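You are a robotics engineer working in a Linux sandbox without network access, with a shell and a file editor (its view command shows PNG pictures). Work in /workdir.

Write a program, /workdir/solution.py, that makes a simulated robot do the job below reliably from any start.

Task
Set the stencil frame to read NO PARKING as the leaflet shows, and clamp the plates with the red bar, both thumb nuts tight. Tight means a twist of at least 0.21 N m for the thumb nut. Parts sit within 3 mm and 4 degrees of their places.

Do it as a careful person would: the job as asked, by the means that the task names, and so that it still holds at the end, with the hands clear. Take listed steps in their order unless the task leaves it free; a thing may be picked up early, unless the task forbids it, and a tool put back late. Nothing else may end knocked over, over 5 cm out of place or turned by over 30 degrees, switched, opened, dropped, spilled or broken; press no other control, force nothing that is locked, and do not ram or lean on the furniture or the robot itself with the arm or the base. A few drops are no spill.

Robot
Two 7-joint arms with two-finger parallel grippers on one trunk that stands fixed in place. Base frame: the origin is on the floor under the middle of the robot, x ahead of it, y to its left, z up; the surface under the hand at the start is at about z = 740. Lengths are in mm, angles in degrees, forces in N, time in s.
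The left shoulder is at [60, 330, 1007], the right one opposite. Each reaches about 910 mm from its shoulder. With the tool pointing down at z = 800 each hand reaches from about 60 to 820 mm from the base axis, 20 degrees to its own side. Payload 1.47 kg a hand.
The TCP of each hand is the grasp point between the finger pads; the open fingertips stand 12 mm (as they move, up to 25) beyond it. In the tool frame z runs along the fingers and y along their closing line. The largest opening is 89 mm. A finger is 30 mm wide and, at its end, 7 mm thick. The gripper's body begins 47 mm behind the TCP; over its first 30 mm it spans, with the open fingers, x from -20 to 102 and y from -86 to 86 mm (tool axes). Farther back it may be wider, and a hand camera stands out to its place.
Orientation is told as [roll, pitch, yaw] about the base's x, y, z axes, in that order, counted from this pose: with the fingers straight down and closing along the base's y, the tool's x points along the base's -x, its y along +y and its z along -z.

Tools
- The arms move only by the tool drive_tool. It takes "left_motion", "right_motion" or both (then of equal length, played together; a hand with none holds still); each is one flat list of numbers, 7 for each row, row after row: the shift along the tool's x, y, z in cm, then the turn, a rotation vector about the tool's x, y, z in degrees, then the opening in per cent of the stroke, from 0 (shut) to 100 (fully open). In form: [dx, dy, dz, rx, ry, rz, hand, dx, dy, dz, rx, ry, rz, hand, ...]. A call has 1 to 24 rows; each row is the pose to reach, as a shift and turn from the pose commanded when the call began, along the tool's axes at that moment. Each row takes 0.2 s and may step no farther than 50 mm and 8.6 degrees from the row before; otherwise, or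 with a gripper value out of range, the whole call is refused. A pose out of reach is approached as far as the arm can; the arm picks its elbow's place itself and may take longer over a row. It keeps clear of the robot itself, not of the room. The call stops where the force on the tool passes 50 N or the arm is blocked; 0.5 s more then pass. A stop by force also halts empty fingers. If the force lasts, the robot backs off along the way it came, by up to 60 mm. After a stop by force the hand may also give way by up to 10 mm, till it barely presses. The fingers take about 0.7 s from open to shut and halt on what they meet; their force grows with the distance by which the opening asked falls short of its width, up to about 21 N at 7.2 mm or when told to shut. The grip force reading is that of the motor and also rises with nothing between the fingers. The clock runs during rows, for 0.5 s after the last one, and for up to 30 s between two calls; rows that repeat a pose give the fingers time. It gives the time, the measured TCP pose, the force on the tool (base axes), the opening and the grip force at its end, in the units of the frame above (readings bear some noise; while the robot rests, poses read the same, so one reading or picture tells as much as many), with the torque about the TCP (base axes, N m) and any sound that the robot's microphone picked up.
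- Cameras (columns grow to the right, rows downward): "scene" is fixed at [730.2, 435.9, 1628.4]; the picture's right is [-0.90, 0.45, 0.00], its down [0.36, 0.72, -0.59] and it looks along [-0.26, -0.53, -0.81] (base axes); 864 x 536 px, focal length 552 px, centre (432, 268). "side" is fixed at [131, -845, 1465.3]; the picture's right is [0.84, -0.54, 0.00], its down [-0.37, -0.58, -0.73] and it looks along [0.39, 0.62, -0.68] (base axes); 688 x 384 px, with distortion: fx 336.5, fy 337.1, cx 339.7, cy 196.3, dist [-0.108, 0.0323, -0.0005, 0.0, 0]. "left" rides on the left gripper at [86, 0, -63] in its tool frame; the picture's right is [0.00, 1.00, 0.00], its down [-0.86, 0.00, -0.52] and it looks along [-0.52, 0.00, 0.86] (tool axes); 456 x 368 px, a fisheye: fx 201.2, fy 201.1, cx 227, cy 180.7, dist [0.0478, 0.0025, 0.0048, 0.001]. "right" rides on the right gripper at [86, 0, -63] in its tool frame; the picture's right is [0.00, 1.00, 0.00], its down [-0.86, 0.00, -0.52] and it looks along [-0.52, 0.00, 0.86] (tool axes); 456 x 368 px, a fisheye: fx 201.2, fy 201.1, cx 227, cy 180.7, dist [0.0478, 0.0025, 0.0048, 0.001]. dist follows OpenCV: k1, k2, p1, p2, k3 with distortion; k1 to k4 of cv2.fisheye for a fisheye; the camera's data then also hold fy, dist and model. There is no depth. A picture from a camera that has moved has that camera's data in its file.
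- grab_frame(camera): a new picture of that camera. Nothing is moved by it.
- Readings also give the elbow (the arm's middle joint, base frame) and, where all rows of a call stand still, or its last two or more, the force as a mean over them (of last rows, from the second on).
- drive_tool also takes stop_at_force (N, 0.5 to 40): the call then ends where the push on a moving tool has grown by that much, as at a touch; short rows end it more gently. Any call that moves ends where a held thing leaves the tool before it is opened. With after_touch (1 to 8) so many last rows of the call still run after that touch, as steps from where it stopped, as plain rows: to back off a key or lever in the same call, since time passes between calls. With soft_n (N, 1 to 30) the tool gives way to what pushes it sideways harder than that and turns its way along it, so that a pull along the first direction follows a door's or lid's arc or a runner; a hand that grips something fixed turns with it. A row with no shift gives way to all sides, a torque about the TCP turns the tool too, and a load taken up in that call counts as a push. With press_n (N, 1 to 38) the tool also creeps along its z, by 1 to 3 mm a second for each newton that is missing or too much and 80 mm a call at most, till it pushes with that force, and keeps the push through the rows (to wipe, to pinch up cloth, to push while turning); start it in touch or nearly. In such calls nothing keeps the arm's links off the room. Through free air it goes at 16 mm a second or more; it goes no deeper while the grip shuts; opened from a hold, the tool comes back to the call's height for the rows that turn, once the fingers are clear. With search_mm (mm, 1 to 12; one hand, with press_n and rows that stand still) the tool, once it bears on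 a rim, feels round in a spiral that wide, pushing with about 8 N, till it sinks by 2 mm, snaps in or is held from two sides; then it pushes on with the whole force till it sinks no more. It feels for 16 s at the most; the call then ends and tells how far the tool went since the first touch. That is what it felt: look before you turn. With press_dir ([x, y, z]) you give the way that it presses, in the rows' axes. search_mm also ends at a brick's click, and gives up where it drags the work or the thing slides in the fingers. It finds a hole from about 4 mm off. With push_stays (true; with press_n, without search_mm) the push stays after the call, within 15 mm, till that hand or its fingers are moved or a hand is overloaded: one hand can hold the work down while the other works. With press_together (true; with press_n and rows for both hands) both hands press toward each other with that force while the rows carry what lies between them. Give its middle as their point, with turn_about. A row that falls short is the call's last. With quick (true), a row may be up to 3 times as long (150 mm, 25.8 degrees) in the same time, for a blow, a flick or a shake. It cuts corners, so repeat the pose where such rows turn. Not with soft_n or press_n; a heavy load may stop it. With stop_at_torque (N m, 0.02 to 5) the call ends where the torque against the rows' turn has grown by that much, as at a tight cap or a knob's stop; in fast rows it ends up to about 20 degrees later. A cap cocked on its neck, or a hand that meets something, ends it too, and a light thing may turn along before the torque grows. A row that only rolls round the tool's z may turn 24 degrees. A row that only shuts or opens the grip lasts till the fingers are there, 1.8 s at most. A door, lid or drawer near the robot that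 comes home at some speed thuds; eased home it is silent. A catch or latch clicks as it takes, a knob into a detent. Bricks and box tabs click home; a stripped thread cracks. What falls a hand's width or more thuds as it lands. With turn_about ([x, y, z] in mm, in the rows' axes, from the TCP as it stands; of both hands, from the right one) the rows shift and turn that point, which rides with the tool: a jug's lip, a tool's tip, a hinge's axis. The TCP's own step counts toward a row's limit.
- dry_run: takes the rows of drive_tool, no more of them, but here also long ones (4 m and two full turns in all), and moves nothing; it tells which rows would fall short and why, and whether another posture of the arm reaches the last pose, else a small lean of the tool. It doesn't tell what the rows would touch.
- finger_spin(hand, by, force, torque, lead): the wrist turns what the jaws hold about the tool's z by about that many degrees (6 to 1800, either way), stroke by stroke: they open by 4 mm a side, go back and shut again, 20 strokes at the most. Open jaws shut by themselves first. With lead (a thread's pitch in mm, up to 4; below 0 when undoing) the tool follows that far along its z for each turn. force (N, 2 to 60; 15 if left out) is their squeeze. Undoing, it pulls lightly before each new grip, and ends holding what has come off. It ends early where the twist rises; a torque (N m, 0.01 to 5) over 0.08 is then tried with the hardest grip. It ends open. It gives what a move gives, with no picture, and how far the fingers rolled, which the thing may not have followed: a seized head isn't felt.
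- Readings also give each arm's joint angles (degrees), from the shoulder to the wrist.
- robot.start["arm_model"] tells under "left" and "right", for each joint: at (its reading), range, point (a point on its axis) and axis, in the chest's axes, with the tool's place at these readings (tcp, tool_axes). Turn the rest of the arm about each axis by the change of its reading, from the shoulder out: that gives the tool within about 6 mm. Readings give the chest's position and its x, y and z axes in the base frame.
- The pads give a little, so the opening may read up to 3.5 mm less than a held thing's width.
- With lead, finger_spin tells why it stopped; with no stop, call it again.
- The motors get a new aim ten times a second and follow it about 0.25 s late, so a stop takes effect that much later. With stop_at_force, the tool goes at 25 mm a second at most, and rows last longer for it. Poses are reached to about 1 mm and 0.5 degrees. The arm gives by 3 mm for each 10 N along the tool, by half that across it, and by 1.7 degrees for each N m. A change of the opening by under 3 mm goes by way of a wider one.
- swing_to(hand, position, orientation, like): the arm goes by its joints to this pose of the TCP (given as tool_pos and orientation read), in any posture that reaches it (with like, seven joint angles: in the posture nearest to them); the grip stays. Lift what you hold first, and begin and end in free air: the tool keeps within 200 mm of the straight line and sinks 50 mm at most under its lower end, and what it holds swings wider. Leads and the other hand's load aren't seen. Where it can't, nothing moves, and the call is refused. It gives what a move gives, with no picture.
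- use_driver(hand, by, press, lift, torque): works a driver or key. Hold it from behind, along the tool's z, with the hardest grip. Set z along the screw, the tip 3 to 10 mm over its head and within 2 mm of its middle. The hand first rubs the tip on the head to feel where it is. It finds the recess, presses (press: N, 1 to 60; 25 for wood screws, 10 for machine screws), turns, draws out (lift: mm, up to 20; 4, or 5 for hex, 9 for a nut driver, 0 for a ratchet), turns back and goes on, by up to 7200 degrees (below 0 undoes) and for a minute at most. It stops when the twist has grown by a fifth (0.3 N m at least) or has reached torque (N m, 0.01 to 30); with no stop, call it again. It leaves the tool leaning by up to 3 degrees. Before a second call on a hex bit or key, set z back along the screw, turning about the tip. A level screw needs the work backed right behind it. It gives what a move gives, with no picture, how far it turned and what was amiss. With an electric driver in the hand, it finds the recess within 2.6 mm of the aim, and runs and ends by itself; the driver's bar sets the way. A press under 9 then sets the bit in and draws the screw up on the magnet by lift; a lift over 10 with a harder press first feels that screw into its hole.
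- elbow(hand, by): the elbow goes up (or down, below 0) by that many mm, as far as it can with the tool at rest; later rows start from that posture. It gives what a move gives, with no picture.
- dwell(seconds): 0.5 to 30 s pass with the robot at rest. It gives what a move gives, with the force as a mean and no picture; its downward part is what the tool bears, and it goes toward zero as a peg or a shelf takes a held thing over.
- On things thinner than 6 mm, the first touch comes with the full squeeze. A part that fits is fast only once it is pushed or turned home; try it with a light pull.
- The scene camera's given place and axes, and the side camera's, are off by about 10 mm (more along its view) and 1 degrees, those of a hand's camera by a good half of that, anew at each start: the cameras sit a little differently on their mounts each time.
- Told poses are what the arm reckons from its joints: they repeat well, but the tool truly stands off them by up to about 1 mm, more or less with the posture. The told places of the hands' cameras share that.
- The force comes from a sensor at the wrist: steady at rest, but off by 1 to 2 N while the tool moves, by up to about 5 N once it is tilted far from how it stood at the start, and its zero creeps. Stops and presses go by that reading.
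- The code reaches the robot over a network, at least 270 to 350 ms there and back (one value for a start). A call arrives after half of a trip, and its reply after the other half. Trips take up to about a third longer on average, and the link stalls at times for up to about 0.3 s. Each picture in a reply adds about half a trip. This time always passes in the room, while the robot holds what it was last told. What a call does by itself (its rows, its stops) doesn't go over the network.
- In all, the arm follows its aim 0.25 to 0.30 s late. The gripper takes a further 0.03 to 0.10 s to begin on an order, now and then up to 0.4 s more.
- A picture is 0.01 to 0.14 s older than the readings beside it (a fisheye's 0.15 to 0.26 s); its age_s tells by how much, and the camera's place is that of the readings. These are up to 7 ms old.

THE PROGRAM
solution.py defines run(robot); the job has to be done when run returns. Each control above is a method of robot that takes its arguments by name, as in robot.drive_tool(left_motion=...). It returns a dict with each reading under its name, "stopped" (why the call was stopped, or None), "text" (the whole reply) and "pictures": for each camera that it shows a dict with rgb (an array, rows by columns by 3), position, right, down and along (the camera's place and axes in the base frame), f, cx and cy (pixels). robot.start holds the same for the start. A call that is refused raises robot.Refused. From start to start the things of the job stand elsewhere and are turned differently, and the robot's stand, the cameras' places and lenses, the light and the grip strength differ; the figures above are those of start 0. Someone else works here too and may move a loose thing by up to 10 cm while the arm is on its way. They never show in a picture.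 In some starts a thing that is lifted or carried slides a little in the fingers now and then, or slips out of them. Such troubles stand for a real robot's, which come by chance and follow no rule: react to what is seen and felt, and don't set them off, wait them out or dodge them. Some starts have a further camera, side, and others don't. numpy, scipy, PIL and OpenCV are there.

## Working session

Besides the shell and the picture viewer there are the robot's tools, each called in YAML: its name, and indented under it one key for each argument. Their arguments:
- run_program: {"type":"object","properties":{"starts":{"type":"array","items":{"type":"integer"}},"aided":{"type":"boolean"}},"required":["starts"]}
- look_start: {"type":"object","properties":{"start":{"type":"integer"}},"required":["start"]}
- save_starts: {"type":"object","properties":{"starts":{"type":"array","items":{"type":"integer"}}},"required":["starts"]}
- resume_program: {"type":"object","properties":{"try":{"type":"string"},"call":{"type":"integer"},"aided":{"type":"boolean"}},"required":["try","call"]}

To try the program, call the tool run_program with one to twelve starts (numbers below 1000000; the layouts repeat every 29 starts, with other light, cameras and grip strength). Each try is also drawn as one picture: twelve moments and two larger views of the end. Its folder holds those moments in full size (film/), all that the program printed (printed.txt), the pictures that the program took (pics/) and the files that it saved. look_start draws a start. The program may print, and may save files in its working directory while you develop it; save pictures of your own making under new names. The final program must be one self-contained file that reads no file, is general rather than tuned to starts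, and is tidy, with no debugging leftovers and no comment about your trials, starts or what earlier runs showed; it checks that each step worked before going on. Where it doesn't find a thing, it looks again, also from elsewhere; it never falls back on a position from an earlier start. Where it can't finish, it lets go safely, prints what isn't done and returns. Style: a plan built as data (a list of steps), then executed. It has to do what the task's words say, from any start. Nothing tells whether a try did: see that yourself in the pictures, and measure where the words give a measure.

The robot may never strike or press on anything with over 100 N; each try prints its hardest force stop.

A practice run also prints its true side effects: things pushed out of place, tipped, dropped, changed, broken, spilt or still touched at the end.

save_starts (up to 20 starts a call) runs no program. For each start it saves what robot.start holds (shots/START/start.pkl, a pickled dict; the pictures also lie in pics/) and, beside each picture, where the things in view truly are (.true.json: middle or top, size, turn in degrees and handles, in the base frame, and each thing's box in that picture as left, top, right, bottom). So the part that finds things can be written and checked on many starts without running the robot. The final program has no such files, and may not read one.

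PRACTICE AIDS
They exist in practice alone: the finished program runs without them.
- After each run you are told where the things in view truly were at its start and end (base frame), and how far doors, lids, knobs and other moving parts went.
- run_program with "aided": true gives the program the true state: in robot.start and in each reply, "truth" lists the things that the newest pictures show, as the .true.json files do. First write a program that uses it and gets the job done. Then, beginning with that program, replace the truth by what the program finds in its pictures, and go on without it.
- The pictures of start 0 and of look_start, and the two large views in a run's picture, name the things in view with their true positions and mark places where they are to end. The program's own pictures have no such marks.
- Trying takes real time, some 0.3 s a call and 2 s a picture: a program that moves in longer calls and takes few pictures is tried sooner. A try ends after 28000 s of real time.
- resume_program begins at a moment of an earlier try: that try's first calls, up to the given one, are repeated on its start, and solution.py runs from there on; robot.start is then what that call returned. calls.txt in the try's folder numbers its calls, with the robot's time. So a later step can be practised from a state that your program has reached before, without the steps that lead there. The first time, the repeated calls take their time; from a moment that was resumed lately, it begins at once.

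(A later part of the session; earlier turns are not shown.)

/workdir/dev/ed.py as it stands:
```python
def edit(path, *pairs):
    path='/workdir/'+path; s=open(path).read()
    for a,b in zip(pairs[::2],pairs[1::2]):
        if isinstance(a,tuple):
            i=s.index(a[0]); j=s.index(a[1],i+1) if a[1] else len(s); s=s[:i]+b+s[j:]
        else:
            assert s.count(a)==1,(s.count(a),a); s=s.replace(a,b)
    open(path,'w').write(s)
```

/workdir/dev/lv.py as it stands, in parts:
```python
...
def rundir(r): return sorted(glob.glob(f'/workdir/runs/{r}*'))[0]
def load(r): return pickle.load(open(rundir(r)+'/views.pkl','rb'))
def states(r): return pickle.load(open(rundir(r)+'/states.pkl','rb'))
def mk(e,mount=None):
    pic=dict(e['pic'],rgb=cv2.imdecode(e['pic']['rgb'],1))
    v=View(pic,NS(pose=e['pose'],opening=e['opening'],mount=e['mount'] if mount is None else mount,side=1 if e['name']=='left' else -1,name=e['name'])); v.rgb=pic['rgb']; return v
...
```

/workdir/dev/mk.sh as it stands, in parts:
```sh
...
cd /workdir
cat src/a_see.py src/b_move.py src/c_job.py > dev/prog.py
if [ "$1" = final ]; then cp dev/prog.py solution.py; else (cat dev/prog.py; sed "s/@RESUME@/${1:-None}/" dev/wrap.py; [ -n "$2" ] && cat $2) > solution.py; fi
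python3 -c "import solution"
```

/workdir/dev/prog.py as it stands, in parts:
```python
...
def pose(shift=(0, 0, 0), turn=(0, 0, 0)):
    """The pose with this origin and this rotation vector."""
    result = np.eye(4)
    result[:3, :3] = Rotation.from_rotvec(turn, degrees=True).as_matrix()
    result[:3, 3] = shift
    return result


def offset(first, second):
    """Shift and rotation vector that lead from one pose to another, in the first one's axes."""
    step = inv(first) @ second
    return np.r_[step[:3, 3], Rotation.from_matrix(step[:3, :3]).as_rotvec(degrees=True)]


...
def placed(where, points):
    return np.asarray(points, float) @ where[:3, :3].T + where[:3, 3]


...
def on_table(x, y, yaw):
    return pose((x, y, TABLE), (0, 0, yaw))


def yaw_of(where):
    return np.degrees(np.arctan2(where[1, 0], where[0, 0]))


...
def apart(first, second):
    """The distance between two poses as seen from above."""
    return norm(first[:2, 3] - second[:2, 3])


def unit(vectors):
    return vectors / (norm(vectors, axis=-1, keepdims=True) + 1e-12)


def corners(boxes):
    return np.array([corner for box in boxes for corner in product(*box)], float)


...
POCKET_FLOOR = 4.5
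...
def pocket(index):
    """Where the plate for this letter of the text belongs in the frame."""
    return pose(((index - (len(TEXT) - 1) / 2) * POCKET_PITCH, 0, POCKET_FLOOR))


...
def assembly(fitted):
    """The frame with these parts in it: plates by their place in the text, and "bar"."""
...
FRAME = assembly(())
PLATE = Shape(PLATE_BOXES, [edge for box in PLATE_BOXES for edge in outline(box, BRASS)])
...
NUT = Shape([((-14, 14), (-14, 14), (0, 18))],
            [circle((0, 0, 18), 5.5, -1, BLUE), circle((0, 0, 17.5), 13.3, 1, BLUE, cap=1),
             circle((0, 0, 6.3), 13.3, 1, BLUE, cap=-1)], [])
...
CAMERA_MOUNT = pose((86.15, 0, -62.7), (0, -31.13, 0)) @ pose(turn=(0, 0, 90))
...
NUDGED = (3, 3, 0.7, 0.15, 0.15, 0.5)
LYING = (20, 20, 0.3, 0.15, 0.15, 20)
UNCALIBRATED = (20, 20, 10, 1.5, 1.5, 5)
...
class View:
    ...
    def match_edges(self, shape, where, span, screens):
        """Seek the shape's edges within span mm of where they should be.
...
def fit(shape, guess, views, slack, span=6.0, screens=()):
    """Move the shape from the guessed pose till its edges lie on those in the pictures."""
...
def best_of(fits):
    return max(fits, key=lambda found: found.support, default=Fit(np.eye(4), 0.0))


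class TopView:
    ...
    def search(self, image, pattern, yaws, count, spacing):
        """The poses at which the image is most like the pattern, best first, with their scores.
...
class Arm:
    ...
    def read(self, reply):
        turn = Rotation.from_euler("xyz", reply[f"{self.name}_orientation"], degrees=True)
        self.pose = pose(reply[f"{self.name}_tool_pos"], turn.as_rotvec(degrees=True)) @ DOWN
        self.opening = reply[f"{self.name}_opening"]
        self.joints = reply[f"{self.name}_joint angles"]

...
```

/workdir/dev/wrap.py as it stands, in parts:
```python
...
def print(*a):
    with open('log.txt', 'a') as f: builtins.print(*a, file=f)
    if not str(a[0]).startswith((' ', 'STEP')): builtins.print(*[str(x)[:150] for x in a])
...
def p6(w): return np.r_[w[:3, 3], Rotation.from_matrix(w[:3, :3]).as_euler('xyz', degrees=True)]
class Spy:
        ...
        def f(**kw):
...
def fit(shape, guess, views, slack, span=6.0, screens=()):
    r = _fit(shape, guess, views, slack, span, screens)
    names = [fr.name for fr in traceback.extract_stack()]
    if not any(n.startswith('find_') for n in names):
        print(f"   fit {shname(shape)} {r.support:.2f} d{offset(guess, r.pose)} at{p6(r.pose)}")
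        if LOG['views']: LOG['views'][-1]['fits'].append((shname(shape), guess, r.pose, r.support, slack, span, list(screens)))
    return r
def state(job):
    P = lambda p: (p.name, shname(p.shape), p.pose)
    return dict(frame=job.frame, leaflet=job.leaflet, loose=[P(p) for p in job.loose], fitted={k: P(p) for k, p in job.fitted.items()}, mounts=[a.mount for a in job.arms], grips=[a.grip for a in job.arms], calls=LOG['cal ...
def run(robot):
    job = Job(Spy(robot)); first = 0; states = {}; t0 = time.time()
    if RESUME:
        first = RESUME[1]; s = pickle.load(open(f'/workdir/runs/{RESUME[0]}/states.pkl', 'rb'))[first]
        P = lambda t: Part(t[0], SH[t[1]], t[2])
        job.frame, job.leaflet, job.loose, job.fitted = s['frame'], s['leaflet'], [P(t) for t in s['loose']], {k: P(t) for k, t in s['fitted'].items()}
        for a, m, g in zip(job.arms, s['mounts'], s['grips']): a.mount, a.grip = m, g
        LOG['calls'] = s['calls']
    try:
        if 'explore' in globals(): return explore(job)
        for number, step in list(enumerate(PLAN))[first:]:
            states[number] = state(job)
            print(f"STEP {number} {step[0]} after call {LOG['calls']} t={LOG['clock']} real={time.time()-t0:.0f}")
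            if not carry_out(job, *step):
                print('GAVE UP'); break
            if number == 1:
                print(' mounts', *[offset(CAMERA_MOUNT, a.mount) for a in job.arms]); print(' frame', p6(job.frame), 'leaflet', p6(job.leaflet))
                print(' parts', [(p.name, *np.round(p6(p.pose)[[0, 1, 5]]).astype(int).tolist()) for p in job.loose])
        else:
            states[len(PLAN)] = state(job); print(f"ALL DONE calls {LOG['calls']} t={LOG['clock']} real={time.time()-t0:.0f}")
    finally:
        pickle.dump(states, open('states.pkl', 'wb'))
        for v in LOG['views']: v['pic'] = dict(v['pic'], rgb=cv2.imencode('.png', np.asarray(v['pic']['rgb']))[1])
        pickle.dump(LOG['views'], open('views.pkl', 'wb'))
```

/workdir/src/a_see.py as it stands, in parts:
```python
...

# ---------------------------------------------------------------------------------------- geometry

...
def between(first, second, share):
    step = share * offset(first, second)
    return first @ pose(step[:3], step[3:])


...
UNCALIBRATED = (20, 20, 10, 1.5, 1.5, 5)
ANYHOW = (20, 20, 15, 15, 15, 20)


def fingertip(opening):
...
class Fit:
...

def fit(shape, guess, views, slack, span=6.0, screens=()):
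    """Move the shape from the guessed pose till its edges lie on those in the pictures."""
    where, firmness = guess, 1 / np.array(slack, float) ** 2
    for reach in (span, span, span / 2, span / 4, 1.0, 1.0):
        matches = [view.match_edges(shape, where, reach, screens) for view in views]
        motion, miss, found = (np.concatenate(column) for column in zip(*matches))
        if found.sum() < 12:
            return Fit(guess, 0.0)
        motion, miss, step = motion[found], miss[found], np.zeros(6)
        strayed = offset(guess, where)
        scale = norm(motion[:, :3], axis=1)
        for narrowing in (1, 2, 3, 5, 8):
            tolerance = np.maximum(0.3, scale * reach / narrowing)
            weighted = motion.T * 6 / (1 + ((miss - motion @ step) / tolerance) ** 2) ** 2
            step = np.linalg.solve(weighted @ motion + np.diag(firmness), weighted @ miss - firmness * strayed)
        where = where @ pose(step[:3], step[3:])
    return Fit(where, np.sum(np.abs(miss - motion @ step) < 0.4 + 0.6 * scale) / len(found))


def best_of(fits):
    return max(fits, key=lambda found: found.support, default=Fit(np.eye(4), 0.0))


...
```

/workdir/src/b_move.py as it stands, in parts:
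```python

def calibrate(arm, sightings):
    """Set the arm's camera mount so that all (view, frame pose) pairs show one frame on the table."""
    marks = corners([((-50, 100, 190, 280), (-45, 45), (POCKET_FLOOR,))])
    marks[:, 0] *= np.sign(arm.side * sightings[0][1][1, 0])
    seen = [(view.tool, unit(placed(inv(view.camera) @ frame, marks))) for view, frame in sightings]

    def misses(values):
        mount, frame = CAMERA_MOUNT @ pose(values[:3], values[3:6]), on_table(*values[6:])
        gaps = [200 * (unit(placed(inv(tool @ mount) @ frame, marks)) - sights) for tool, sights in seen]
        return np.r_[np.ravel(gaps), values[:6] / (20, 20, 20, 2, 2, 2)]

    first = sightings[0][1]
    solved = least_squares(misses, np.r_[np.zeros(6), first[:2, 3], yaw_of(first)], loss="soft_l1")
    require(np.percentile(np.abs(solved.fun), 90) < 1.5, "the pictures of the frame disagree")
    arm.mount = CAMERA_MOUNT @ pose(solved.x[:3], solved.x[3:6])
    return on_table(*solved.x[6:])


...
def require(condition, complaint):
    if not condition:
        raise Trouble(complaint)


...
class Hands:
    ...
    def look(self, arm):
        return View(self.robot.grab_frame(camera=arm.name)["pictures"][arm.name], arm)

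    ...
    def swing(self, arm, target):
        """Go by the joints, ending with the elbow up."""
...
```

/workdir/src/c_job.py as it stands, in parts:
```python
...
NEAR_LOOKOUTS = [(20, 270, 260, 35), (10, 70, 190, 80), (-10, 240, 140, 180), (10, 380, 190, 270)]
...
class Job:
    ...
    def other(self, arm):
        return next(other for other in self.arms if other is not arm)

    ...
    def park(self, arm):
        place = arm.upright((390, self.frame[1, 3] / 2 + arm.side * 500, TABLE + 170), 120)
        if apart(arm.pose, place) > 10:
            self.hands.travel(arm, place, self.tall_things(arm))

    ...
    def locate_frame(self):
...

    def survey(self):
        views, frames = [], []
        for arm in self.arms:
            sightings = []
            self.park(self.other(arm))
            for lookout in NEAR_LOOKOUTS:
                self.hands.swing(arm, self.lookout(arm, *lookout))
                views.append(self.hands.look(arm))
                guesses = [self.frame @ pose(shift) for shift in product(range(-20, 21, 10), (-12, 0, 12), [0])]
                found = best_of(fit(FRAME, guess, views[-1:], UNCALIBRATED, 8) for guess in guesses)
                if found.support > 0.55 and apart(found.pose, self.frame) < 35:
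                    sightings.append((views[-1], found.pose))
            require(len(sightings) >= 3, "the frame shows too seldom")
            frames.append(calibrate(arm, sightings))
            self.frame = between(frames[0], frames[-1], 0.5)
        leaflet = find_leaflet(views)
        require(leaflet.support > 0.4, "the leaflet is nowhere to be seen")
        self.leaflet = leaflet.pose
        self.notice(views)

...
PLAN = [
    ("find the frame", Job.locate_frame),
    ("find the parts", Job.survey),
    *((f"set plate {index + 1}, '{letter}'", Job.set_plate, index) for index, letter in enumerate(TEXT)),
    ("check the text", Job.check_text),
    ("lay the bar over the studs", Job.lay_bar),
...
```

View /workdir/v/a.png

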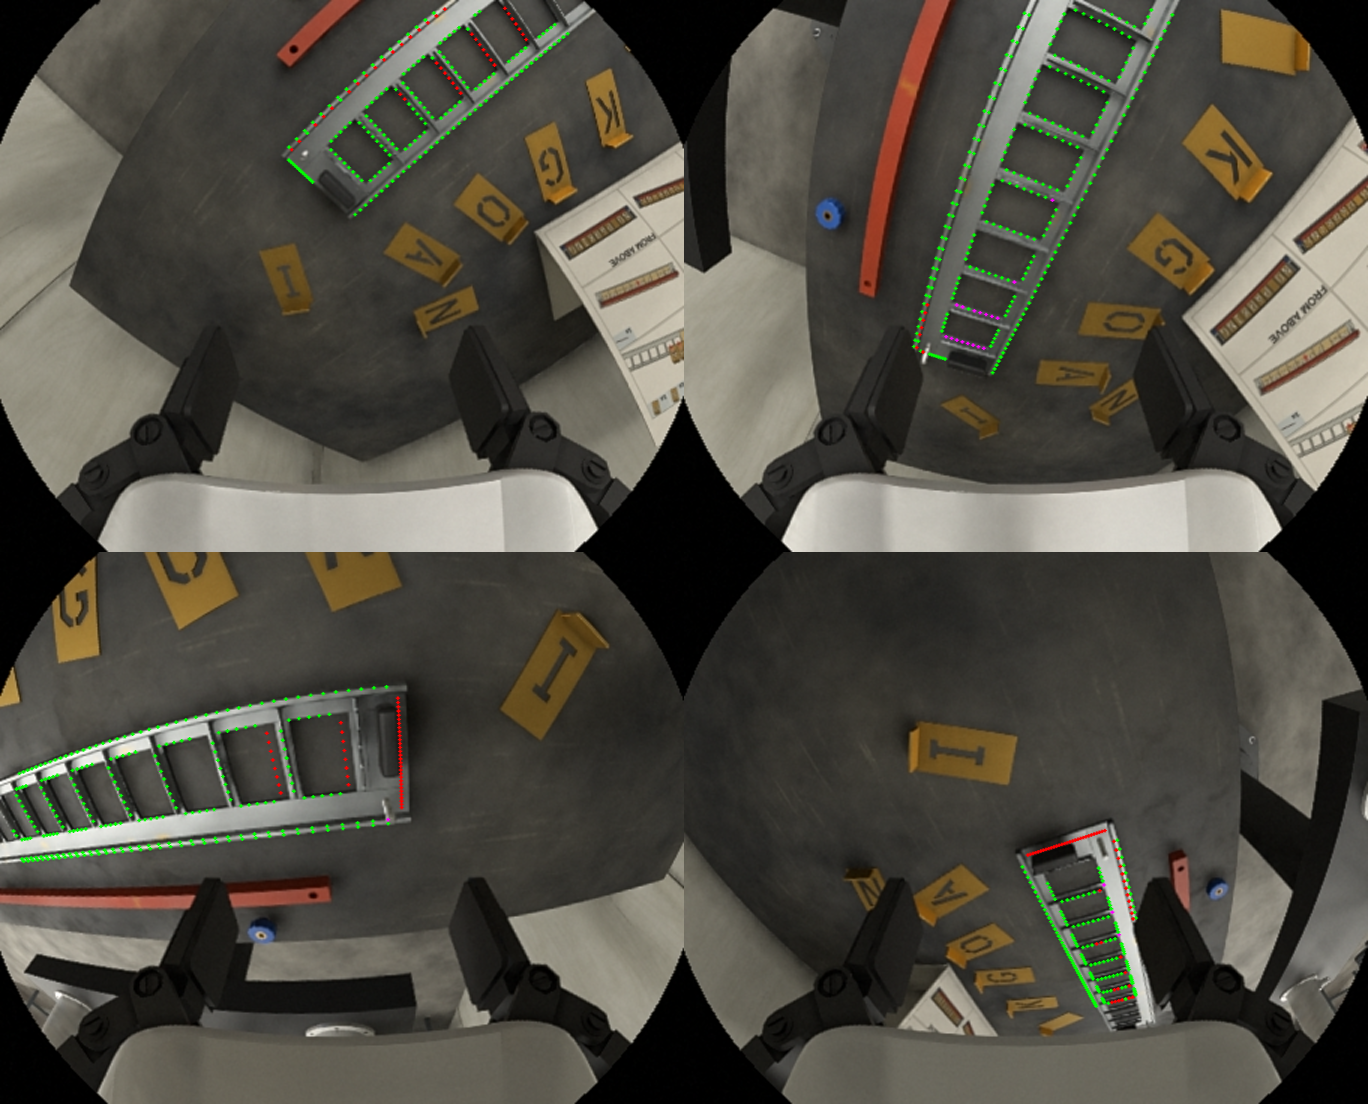

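```bash
cd /workdir/dev; cat > t27.py <<'EOF'
from lv import *
import prog
from multiprocessing import Pool
MS=(20,20,20,2,2,2)
def joint(arm,views,frame,span):
    guess=frame; firmness=1/np.array(LYING+MS,float)**2
    for reach in (span,span,span/2,span/4,1,1):
        rows=[]
        for view in views:
            motion,miss,found=view.match_edges(FRAME,frame,reach,())
            seen=inv(view.camera)@frame
            lever=np.array([offset(pose(d[:3],d[3:])@seen,seen) for d in np.eye(6)*.01]).T*100
            rows.append((np.c_[motion,motion@lever],miss,found))
        motion,miss,found=(np.concatenate(c) for c in zip(*rows))
        motion,miss,step=motion[found],miss[found],np.zeros(12)
        strayed=np.r_[offset(guess,frame),offset(CAMERA_MOUNT,arm.mount)]; scale=norm(motion[:,:3],axis=1)
        for narrowing in (1,2,3,5,8):
            tolerance=np.maximum(0.3,scale*reach/narrowing)
            weighted=motion.T*W/(1+((miss-motion@step)/tolerance)**2)**2
            step=np.linalg.solve(weighted@motion+np.diag(firmness),weighted@miss-firmness*strayed)
        frame=frame@pose(step[:3],step[3:6]); arm.mount=arm.mount@pose(step[6:9],step[9:])
    return np.sum(np.abs(miss-motion@step)<0.4+0.6*scale)/len(found),frame,arm.mount
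W=1
def solve(side,sight):
    marks = corners([((-50, 100, 190, 280), (-45, 45), (POCKET_FLOOR,))]); first=sight[0][0]@CAMERA_MOUNT@sight[0][1]
    marks[:, 0] *= np.sign(side * first[1, 0])
    seen=[(t,unit(placed(s,marks))) for t,s in sight]
    def misses(values):
        mount, frame = CAMERA_MOUNT @ pose(values[:3], values[3:6]), on_table(*values[6:])
        gaps = [200 * (unit(placed(inv(tool @ mount) @ frame, marks)) - sights) for tool, sights in seen]
        return np.r_[np.ravel(gaps), values[:6] / MS]
    s = least_squares(misses, np.r_[np.zeros(6), first[:2, 3], yaw_of(first)], loss="soft_l1")
    return CAMERA_MOUNT @ pose(s.x[:3], s.x[3:6]),on_table(*s.x[6:])
def one(d):
    r=d.split('/')[-1]; L=load(r); S=states(r); res={}
    if 2 not in S: return r,None
    for k,name in enumerate(('left','right')):
        E=[e for e in L if e['who']=='survey' and e['name']==name][-4:]
        V=[mk(e,CAMERA_MOUNT) for e in E]; arm=V[0].arm
        for v in V: v.arm=arm
        G=[S[1]['frame']@pose(s) for s in product(range(-20,21,10),(-12,0,12),[0])]
        fs=[best_of(fit(FRAME,g,[v],UNCALIBRATED,8) for g in G) for v in V]
        sight=[(v.tool,inv(v.camera)@f.pose) for v,f in zip(V,fs) if f.support>.55 and apart(f.pose,S[1]['frame'])<35]
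        old=solve(arm.side,sight); T=[]
        for pair in combinations(sight,2):
            arm.mount,fr=solve(arm.side,pair); T.append(joint(arm,V,fr,4))
        sup,fr,m=max(T,key=lambda t:t[0]); arm.mount=m
        again=solve(arm.side,[(v.tool,inv(v.camera)@fit(FRAME,fr,[v],UNCALIBRATED,2).pose) for v in V])
        res[name]=dict(old=old,joint=(m,fr),again=again,sups=[t[0] for t in T],sight=sight)
    return r,res
if __name__=='__main__':
    R=dict(Pool(2).map(one,sorted(glob.glob('/workdir/runs/01[1456]*')),1)); pickle.dump(R,open('cal.pkl','wb'))
    for r,res in R.items():
        if res: print(f'{r[1:3]+"_"+r[9:]:7s}',*[offset(res['left'][k][1],res['right'][k][1])[[0,1,5]].round(1) for k in ('old','joint','again')],*[np.int32(100*np.array(res[n]['sups'])) for n in res])
EOF
time OMP_NUM_THREADS=1 python3 t27.py
```

```text
11_10   [-0.4  0.4 -0.1] [ 0.   1.  -0.1] [ 0.   0.5 -0.1] [91 91 91 91 91 91] [60 81 81 81 81 81]
11_14   [-1.  -1.   0.2] [-0.6 -0.2  0.3] [-0.2 -0.2  0.2] [80 80 80 80 80 80] [87 87 67 87 65 51]
11_17   [ 0.3 -0.7 -0. ] [ 0.3 -0.6 -0.1] [ 0.3 -0.7 -0. ] [90 90 90 90 90 90] [92 92 92 92 92 92]
11_2    [-0.4 -0.3 -0.2] [-0.4  0.5 -0.2] [-0.3 -0.3 -0.1] [89 89 89 89 89 89] [87 87 87 87 87 87]
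11_21   [ 0.2 -0.5 -0.2] [ 0.  -0.5 -0.2] [ 0.2 -0.5 -0.2] [89 89 89 89 89 89] [64 91 91 91 91 91]
11_24   [0.4 1.2 0. ] [0.5 0.5 0. ] [0.5 0.9 0.1] [86 86 86 86 86 86] [87 87 87 87 87 87]
11_28   [-0.7 -1.6 -0.2] [-0.3 -0.9 -0.2] [-0.  -1.1 -0.2] [92 92 92 92 92 92] [89 89 67 89 88 52]
11_5    [-0.9  0.4 -0.3] [-0.4 -0.2  0. ] [-0.2 -0.4 -0. ] [83 83 83 83 83 82] [86 86 86 86 86 86]
14_1    [ 0.8 -1.6 -0.2] [ 0.4 -1.1 -0.2] [ 0.8 -1.7 -0.2] [91 91 91 91 91 91] [89 89 89 89 89 89]
14_11   [-0.2 -1.4 -0.3] [-0.3 -0.6 -0.3] [-0.4 -1.  -0.3] [86 86 86 86 86 86] [87 87 87 87 87 87]
14_12   [ 0.5 -1.5 -0. ] [ 0.3 -1.  -0.1] [ 0.5 -1.5 -0. ] [88 88 88 88 88 88] [89 89 89 89 89 89]
14_13   [-0.5 -1.1 -0. ] [-0.1 -0.9 -0. ] [-0.1 -1.2  0. ] [82 91 91 91 91 91] [72 85 85 85 85 85]
14_17   [-0.1 -0.  -0. ] [-0.3  0.4 -0.1] [-0.1 -0.1 -0. ] [89 89 89 89 89 89] [92 92 92 92 92 92]
14_3    [-0.8 -0.4  0.1] [-1.   0.1  0.1] [-0.9 -0.   0.1] [87 87 87 87 87 87] [90 90 90 90 90 90]
14_4    [-0.1 -1.  -0. ] [-0.6 -0.4  0. ] [-0.3 -0.6 -0. ] [88 88 88 88 88 88] [89 89 89 89 89 89]
14_5    [-0.8  0.6 -0.4] [-0.1 -0.3 -0.1] [ 0.  -0.2 -0.1] [80 80 80 80 80 80] [86 86 86 86 86 86]
14_6    [-0.5  0.2 -0. ] [-0.4  0.5 -0. ] [-0.4  0.2 -0. ] [86 86 88 86 88 89] [87 86 86 86 86 86]
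14_7    [-0.4 -0.1  0.1] [-0.5  0.4  0.2] [-0.4 -0.   0.1] [78 78 78 78 78 78] [70 89 89 89 89 89]
14_8    [ 0.5 -1.5 -0.2] [ 0.8 -1.1 -0.1] [ 0.8 -1.6 -0.2] [89 88 88 88 88 88] [67 81 81 81 81 81]
14_9    [ 0.4  0.  -0. ] [ 0.6 -0.1 -0.1] [ 0.7 -0.7 -0.1] [90 90 90 90 90 90] [85 85 85 85 85 85]
15_15   [ 0.1 -0.5  0. ] [ 0.4 -0.3  0. ] [ 0.3 -0.4  0. ] [88 88 88 88 88 88] [86 86 86 86 86 86]
15_16   [ 0.7 -0.7 -0.1] [ 0.3 -0.3 -0.1] [ 0.8 -0.6 -0.2] [82 82 82 82 82 82] [86 86 86 86 86 86]
15_18   [-0.3 -0.6 -0.2] [-0.2 -0.4 -0.1] [-0.1 -0.3  0. ] [87 87 87 87 87 87] [66 91 91 91 91 91]
15_19   [ 0.1 -0.5 -0.2] [ 0.   0.4 -0. ] [ 0.1 -0.5 -0.1] [90 90 90 90 90 90] [90 90 90 90 90 90]
15_20   [-0.5 -0.8  0.1] [-0.2 -0.4  0.1] [-0.7 -0.2  0.2] [89 89 89 89 89 89] [64 86 86 86 86 86]
15_22   [-0.2 -0.8  0.1] [-0.  -0.4  0. ] [-0.1 -0.5  0.1] [90 90 90 90 90 90] [65 90 90 90 90 90]
15_23   [ 0.  -0.3  0. ] [-0.3  0.3  0.1] [-0.3  0.1  0.1] [68 88 88 88 88 88] [71 93 93 93 93 93]
15_25   [-0.6 -1.4 -0.1] [-0.7 -0.5 -0. ] [-0.5 -1.2 -0. ] [88 88 88 88 88 88] [90 90 90 90 90 90]
15_26   [ 0.3 -0.4 -0.2] [ 0.1  0.3 -0. ] [ 0.3  0.1 -0. ] [87 87 87 87 87 87] [89 89 89 89 89 89]
15_5    [-0.1 -1.3 -0.2] [-0.5 -0.2 -0.1] [-0.3 -0.5 -0.1] [83 83 83 83 83 82] [87 87 87 87 87 87]
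15_6    [-0.5  0.5 -0.1] [-0.6  1.1 -0. ] [-0.4  0.5 -0.1] [87 87 87 87 87 87] [87 87 87 87 87 87]
15_8    [ 0.7 -1.6 -0.1] [ 1.  -0.7 -0.1] [ 0.9 -1.4 -0.1] [88 87 88 88 88 88] [82 82 82 82 82 82]
16_18   [-0.1 -1.4 -0.2] [-0.2 -0.5  0. ] [-0.1 -0.7  0.1] [86 86 86 86 86 86] [61 91 91 91 91 91]
16_23   [-0.1 -0.5 -0. ] [-0.3 -0.3 -0.1] [-0.2 -0.1 -0. ] [88 88 88 88 88 88] [72 93 93 93 93 93]
16_27   [-0.4  0.2  0.1] [-0.8  0.9  0.2] [-0.7  0.6  0.2] [87 87 87 87 87 87] [76 92 92 92 92 92]
16_290  [-0.2 -0.7  0.2] [-0.2 -0.   0.1] [-0.2 -0.2  0.2] [88 88 88 88 88 88] [92 92 92 92 92 92]
16_292  [ 0.1 -0.4 -0.1] [ 0.1  0.1 -0. ] [ 0.  -0.4 -0.1] [90 90 90 90 90 90] [89 89 89 89 89 89]
16_299  [ 0.4 -0.6 -0.2] [ 0.1 -0.1 -0.2] [ 0.3 -0.6 -0.2] [87 87 87 87 87 87] [89 89 89 89 89 89]
16_300  [ 0.7 -0.8 -0.1] [ 0.5 -0.4 -0.2] [ 0.8 -0.9 -0.1] [85 85 84 85 85 85] [88 88 88 88 88 88]
16_304  [-0.2  0.2 -0.2] [-0.4  0.9 -0.1] [-0.2  0.3 -0.1] [88 88 88 88 88 88] [87 87 87 87 87 87]
16_311  [ 0.  -1.1 -0.1] [ 0.1 -0.9 -0. ] [ 0.1 -1.1 -0.1] [87 88 88 87 87 87] [93 93 93 93 93 93]
16_314  [-0.   0.4 -0. ] [-0.1 -0.1 -0.1] [-0.1  0.4 -0. ] [88 87 88 88 88 87] [68 87 87 87 87 87]
16_318  [-0.1 -1.7 -0.1] [-0.3 -1.9 -0.2] [-0.1 -1.8 -0.1] [90 90 90 90 90 90] [90 90 90 90 90 90]
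16_5    [-3.   2.5 -0.9] [-0.3 -0.8  0. ] [-0.1 -1.2 -0.1] [82 82 82 82 82 82] [86 67 86 66 86 48]
real	2m15.607s
user	4m25.811s
sys	0m0.498s
```

```bash
cd /workdir/dev; cat > t28.py <<'EOF'
from lv import *
import re
R=pickle.load(open('cal.pkl','rb')); K=('old','joint','again'); D={k:[] for k in K}; N={k:[] for k in K}; Y={k:[] for k in K}
for r,res in R.items():
    if not res or r=='016_start5': continue
    L=load(r); S=states(r); log=open(rundir(r+'/')[:-1]+'/log.txt').read() if 0 else open(f'/workdir/runs/{r}/log.txt').read()
    for i,e in enumerate(L):
        n=max(k for k in S if S[k]['calls']<e['call'])
        if e['who']=='carry' and 2<=n<12:
            ff=[f for f in e['fits'] if f[0]=='FRAME']; pf=[f for f in e['fits'] if f[0]=='PLATE']
            if not ff or max(f[3] for f in ff)<.7: continue
            for k in K:
                m,F=res[e['name']][k]; v=mk(e,m); F=on_table(*F[:2,3],yaw_of(F))
                f=fit(assembly(range(n-2)),F,[v],NUDGED,4,ff[0][6]); D[k].append(np.r_[offset(F@pocket(n-2),f.pose@pocket(n-2)),f.support])
                p=max(pf,key=lambda f:f[3]); g=fit(PLATE,p[1],[v],(5,5,5,.5,8,2),3,p[6]); Y[k].append(np.r_[offset(p[1]@pose((0,43.5,0)),g.pose@pose((0,43.5,0))),g.support])
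        if e['who'] in('set_nut','sight_nut') and n in (18,19) and any(f[0]=='NUT' for f in e['fits']):
            mm=re.search(rf"c{e['call']+2} t\S+ finge \S+ . (\[.*?\])",log)
            if mm:
                tcp=eval(mm.group(1)); p=[f for f in e['fits'] if f[0]=='NUT'][-1]
                for k in K:
                    v=mk(e,res[e['name']][k][0]); g=fit(NUT,pose((*p[2][:2,3],763)),[v],(5,5,.1,.1,.1,.1)); N[k].append(np.r_[(e['pose'][:3,:3].T@(g.pose[:3,3]-tcp))[:2],g.support])
for nm,X in (('frame',D),('held',Y),('nut',N)):
    for k in K: A=np.array(X[k]); print(nm,k,len(A),'med',np.median(A,0),'p90',np.percentile(np.abs(A),90,axis=0)[:-1])
EOF
time python3 t28.py
```

```text
frame old 440 med [ 0.25  0.03  0.26 -0.02  0.01 -0.04  0.98] p90 [1.57 1.13 0.81 0.05 0.14 0.23]
frame joint 440 med [-0.07 -0.04  0.14 -0.02 -0.01 -0.05  0.98] p90 [0.85 0.66 0.51 0.05 0.1  0.16]
frame again 440 med [ 0.2   0.01  0.18 -0.01  0.   -0.04  0.98] p90 [1.12 0.84 0.58 0.05 0.14 0.18]
held old 440 med [-0.13 -0.21 -0.02  0.11  0.    0.17  0.98] p90 [1.14 1.08 1.11 0.28 1.03 0.48]
held joint 440 med [-0.37 -0.21 -0.02  0.11 -0.1   0.12  1.  ] p90 [1.65 0.84 1.25 0.3  1.22 0.45]
held again 440 med [-0.25 -0.23 -0.05  0.12 -0.09  0.16  1.  ] p90 [2.02 0.83 1.33 0.29 1.08 0.47]
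nut old 83 med [-0.38  0.4   0.95] p90 [1.44 0.98]
nut joint 83 med [-0.28  0.3   0.95] p90 [1.3  0.93]
nut again 83 med [-0.29  0.4   0.97] p90 [1.77 0.9 ]
real	1m24.924s
user	1m22.706s
sys	0m0.670s
```

```bash
cd /workdir/dev; mkdir -p ../bak && cp -r ../src ../bak/src_016; python3 - <<'EOF'
from ed import edit
edit('src/a_see.py',('def fit(shape, guess','def best_of'),'''def reaches_from(span):
    """How far from the model edges are sought, round by round."""
    return span, span, span / 2, span / 4, 1.0, 1.0


def best_step(matches, reach, strayed, slack):
    """The step that best brings the matched points onto their edges, and the share that it does."""
    motion, miss, found = (np.concatenate(column) for column in zip(*matches))
    motion, miss, step = motion[found], miss[found], np.zeros(len(slack))
    if found.sum() < 12:
        return step, 0.0
    firmness, scale = 1 / np.square(slack), norm(motion[:, :3], axis=1)
    for narrowing in (1, 2, 3, 5, 8):
        tolerance = np.maximum(0.3, scale * reach / narrowing)
        weighted = motion.T * 6 / (1 + ((miss - motion @ step) / tolerance) ** 2) ** 2
        step = np.linalg.solve(weighted @ motion + np.diag(firmness), weighted @ miss - firmness * strayed)
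    return step, np.sum(np.abs(miss - motion @ step) < 0.4 + 0.6 * scale) / len(found)


def fit(shape, guess, views, slack, span=6.0, screens=()):
    """Move the shape from the guessed pose till its edges lie on those in the pictures."""
    where = guess
    for reach in reaches_from(span):
        matches = [view.match_edges(shape, where, reach, screens) for view in views]
        step, support = best_step(matches, reach, offset(guess, where), slack)
        if not support:
            return Fit(guess, 0.0)
        where = where @ pose(step[:3], step[3:])
    return Fit(where, support)


''',
'ANYHOW = (20, 20, 15, 15, 15, 20)\n','ANYHOW = (20, 20, 15, 15, 15, 20)\nMOUNTED = (20, 20, 20, 2, 2, 2)\n')
edit('src/b_move.py',('def calibrate(','# -------'),'''def rough_mount(arm, sightings):
    """The camera mount and frame pose with which these (tool, frame in the camera's axes) pairs agree."""
    first = sightings[0][0] @ CAMERA_MOUNT @ sightings[0][1]
    marks = corners([((-50, 100, 190, 280), (-45, 45), (POCKET_FLOOR,))])
    marks[:, 0] *= np.sign(arm.side * first[1, 0])

    def poses(values):
        return CAMERA_MOUNT @ pose(values[:3], values[3:6]), on_table(*values[6:])

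    def misses(values):
        mount, frame = poses(values)
        gaps = [unit(placed(inv(tool @ mount) @ frame, marks)) - unit(placed(seen, marks)) for tool, seen in sightings]
        return np.r_[200 * np.ravel(gaps), values[:6] / MOUNTED]

    return poses(least_squares(misses, np.r_[np.zeros(6), first[:2, 3], yaw_of(first)], loss="soft_l1").x)


def fit_mount(arm, views, mount, guess):
    """Move the frame and the camera's mount together till the frame's edges fit all the views."""
    arm.mount, frame = mount, guess
    for reach in reaches_from(4.0):
        matches = []
        for view in views:
            motion, miss, found = view.match_edges(FRAME, frame, reach, ())
            seen = inv(view.camera) @ frame
            lever = np.column_stack([offset(pose(way[:3], way[3:]) @ seen, seen) for way in np.eye(6) / 100]) * 100
            matches.append((np.c_[motion, motion @ lever], miss, found))
        strayed = np.r_[offset(guess, frame), offset(CAMERA_MOUNT, arm.mount)]
        step, support = best_step(matches, reach, strayed, 0.4 * np.r_[LYING, MOUNTED])
        frame, arm.mount = frame @ pose(step[:3], step[3:6]), arm.mount @ pose(step[6:9], step[9:])
    return Fit(frame, support), arm.mount


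def calibrate(arm, views, near):
    """Set the arm's camera mount from views of the frame, which lies about here; gives its pose."""
    guesses = [near @ pose(shift) for shift in product(range(-20, 21, 10), (-12, 0, 12), [0])]
    sightings = []
    for view in views:
        found = best_of(fit(FRAME, guess, [view], UNCALIBRATED, 8) for guess in guesses)
        sightings.append((view.tool, inv(view.camera) @ found.pose))
    trials = [fit_mount(arm, views, *rough_mount(arm, pair)) for pair in combinations(sightings, 2)]
    found, arm.mount = max(trials, key=lambda trial: trial[0].support)
    return Fit(on_table(*found.pose[:2, 3], yaw_of(found.pose)), found.support)


''')
edit('src/c_job.py',('    def survey(self):','        leaflet = find_leaflet'),'''    def survey(self):
        """Calibrate the hand cameras on the frame, and find the leaflet and the parts."""
        views, frames = [], []
        for arm in self.arms:
            arm.mount = CAMERA_MOUNT
        self.locate_frame()
        for arm in self.arms:
            self.park(self.other(arm))
            for lookout in NEAR_LOOKOUTS:
                self.hands.swing(arm, self.lookout(arm, *lookout))
                views.append(self.hands.look(arm))
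            found = calibrate(arm, [view for view in views if view.arm is arm], self.frame)
            require(found.support > 0.65, "the pictures of the frame disagree")
            frames.append(found.pose)
            self.frame = between(frames[0], frames[-1], 0.5)
        require(apart(*frames) < 4, "the two cameras disagree")
''',
'''    ("find the frame", Job.locate_frame),
    ("find the parts", Job.survey),
''','''    ("find the frame and the parts", Job.survey),
''')
edit('dev/wrap.py','list(enumerate(PLAN))[first:]','list(enumerate(PLAN, 1))[max(0, first - 1):]','states[len(PLAN)] =','states[len(PLAN) + 1] =',
"if not any(n.startswith('find_') for n in names):","if not any(n.startswith(('find_', 'calibrate')) for n in names):",
"def state(job):","""_cal = calibrate
def calibrate(arm, views, near):
    r = _cal(arm, views, near); print(f"   calibrate {arm.name} {r.support:.2f} at{p6(r.pose)} near{p6(near)}"); return r
def state(job):""")
EOF
./mk.sh; cat > t29.py <<'EOF'
from lv import *
from multiprocessing import Pool
import time
R=pickle.load(open('cal.pkl','rb'))
def one(r):
    L=load(r); S=states(r); out=[]; near=S[1]['frame']
    for name in ('left','right'):
        V=[mk(e,CAMERA_MOUNT) for e in L if e['who']=='survey' and e['name']==name][-4:]; arm=V[0].arm
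        for v in V: v.arm=arm
        t=time.process_time(); f=calibrate(arm,V,near); m,F=R[r][name]['joint']
        out.append([f.support,norm(offset(m,arm.mount)),apart(F,f.pose),apart(near,f.pose),time.process_time()-t]); near=f.pose
    return out
A=np.array(sum(Pool(2).map(one,list(R)),[])); print(A.min(0),np.median(A,0),A.max(0))
EOF
OMP_NUM_THREADS=1 python3 t29.py
```

```text
[0.79 0.   0.   0.12 2.63] [0.88 0.   0.   1.35 2.75] [ 0.94  0.11  0.01 12.18  3.01]
```

```bash
cd /workdir/dev; cat > t30.py <<'EOF'
from lv import *
for d in sorted(glob.glob('/workdir/runs/0'+sys.argv[1]+'*')):
    r=d.split('/')[-1]; L=load(r); P=[];N=[];B=[]
    for i,e in enumerate(L):
        if e['who'] not in('carry','lay_bar') or not e['fits']: continue
        s=e['fits'][0][0]; f=max([f for f in e['fits'][:3] if f[0]==s],key=lambda f:f[3]); o=offset(f[1],f[2])
        if s=='PLATE': P.append('X' if f[3]<.5 else 's' if abs(o[2])>3 or abs(o[4])>4 else '.')
        if s=='NUT': N.append(f'{f[3]:.2f}({o[0]:.1f},{o[1]:.1f})')
        if s=='BAR' and tuple(f[4])!=LYING: B.append(f'{f[3]:.2f}({o[0]:.1f},{o[2]:.1f})')
    if set(P)!={'.'} or len(N)!=2: print(r,''.join(P),*N,'|',*B)
EOF
python3 t30.py '1[1456]'
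```

```text
011_start14 ............s. 0.97(-1.3,-0.1) 0.92(-0.2,-0.5) | 0.93(1.5,0.3) 1.00(-0.2,-0.1) 0.95(0.3,-3.9)
011_start17 .. |
011_start28 .s..ss..... 0.98(-1.1,-0.3) 0.98(-1.2,-0.8) | 1.00(-0.0,0.2) 1.00(-2.6,0.2) 0.88(1.2,-7.5)
011_start5 s..... |
014_start12 .......... 1.00(0.8,-0.3) 0.97(0.5,0.3) 0.95(-0.5,-0.3) | 0.90(0.2,0.2) 0.97(-0.4,0.1)
014_start13 .............s.... 1.00(-1.1,0.1) 1.00(-0.5,0.7) | 0.98(1.0,1.1) 1.00(-2.2,-0.6) 0.97(1.1,1.8)
014_start4 .s......... 0.98(-0.7,0.2) 0.94(-0.7,0.1) | 0.89(-0.0,0.1) 1.00(0.0,-0.1)
014_start5 ........ |
014_start6 ..............sss...... |
014_start8 .s...... |
015_start15 .........s 0.97(-1.2,-0.5) 0.92(-0.7,-0.3) | 1.00(1.2,-0.0) 1.00(-1.1,0.7) 0.97(-0.2,-3.9) 1.00(0.5,1.2) 0.98(-1.8,1.9) 0.93(-0.1,-3.2) 1.00(-0.0,0.9) 1.00(-2.1,1.4) 0.93(-0.2,-3.3)
015_start16 .......... 0.98(-0.8,-0.4) 0.98(-0.5,-0.6) 0.95(-0.7,1.0) | 0.97(0.2,0.4) 1.00(-0.3,-0.1)
015_start18 ..s........... 0.98(-1.7,-0.2) 0.96(-1.1,-2.3) 0.88(-0.6,-2.5) | 0.90(0.4,0.4) 0.93(-4.7,0.2) 0.97(0.1,0.3) 0.93(-4.6,0.1)
015_start20 s..s...... 1.00(-0.5,-1.1) 0.95(-0.1,-0.9) | 1.00(0.3,0.1) 0.92(-1.2,0.5)
015_start23 ......s.s. 0.97(0.7,0.2) 1.00(-1.0,-0.3) | 0.90(-0.2,0.1) 1.00(-0.5,-0.1)
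015_start26 ...s...... 0.97(-0.8,-0.4) 1.00(0.1,-1.5) | 1.00(1.4,0.3) 1.00(-1.6,-1.9) 0.89(1.1,-2.0)
015_start5 .............s. |
015_start8 ....s..... 0.95(-0.9,-0.2) 1.00(-0.8,-0.8) | 1.00(-0.2,0.2) 0.92(-1.0,0.3)
016_start18 .....s.ss. 0.97(-1.3,0.3) 0.91(-1.2,-2.3) | 0.91(0.1,0.7) 0.90(-3.5,0.1)
016_start5 ....s..s.... 0.98(-0.7,-0.5) 0.91(1.1,-2.3) | 0.89(0.2,-0.0) 1.00(-0.7,-0.4)
```

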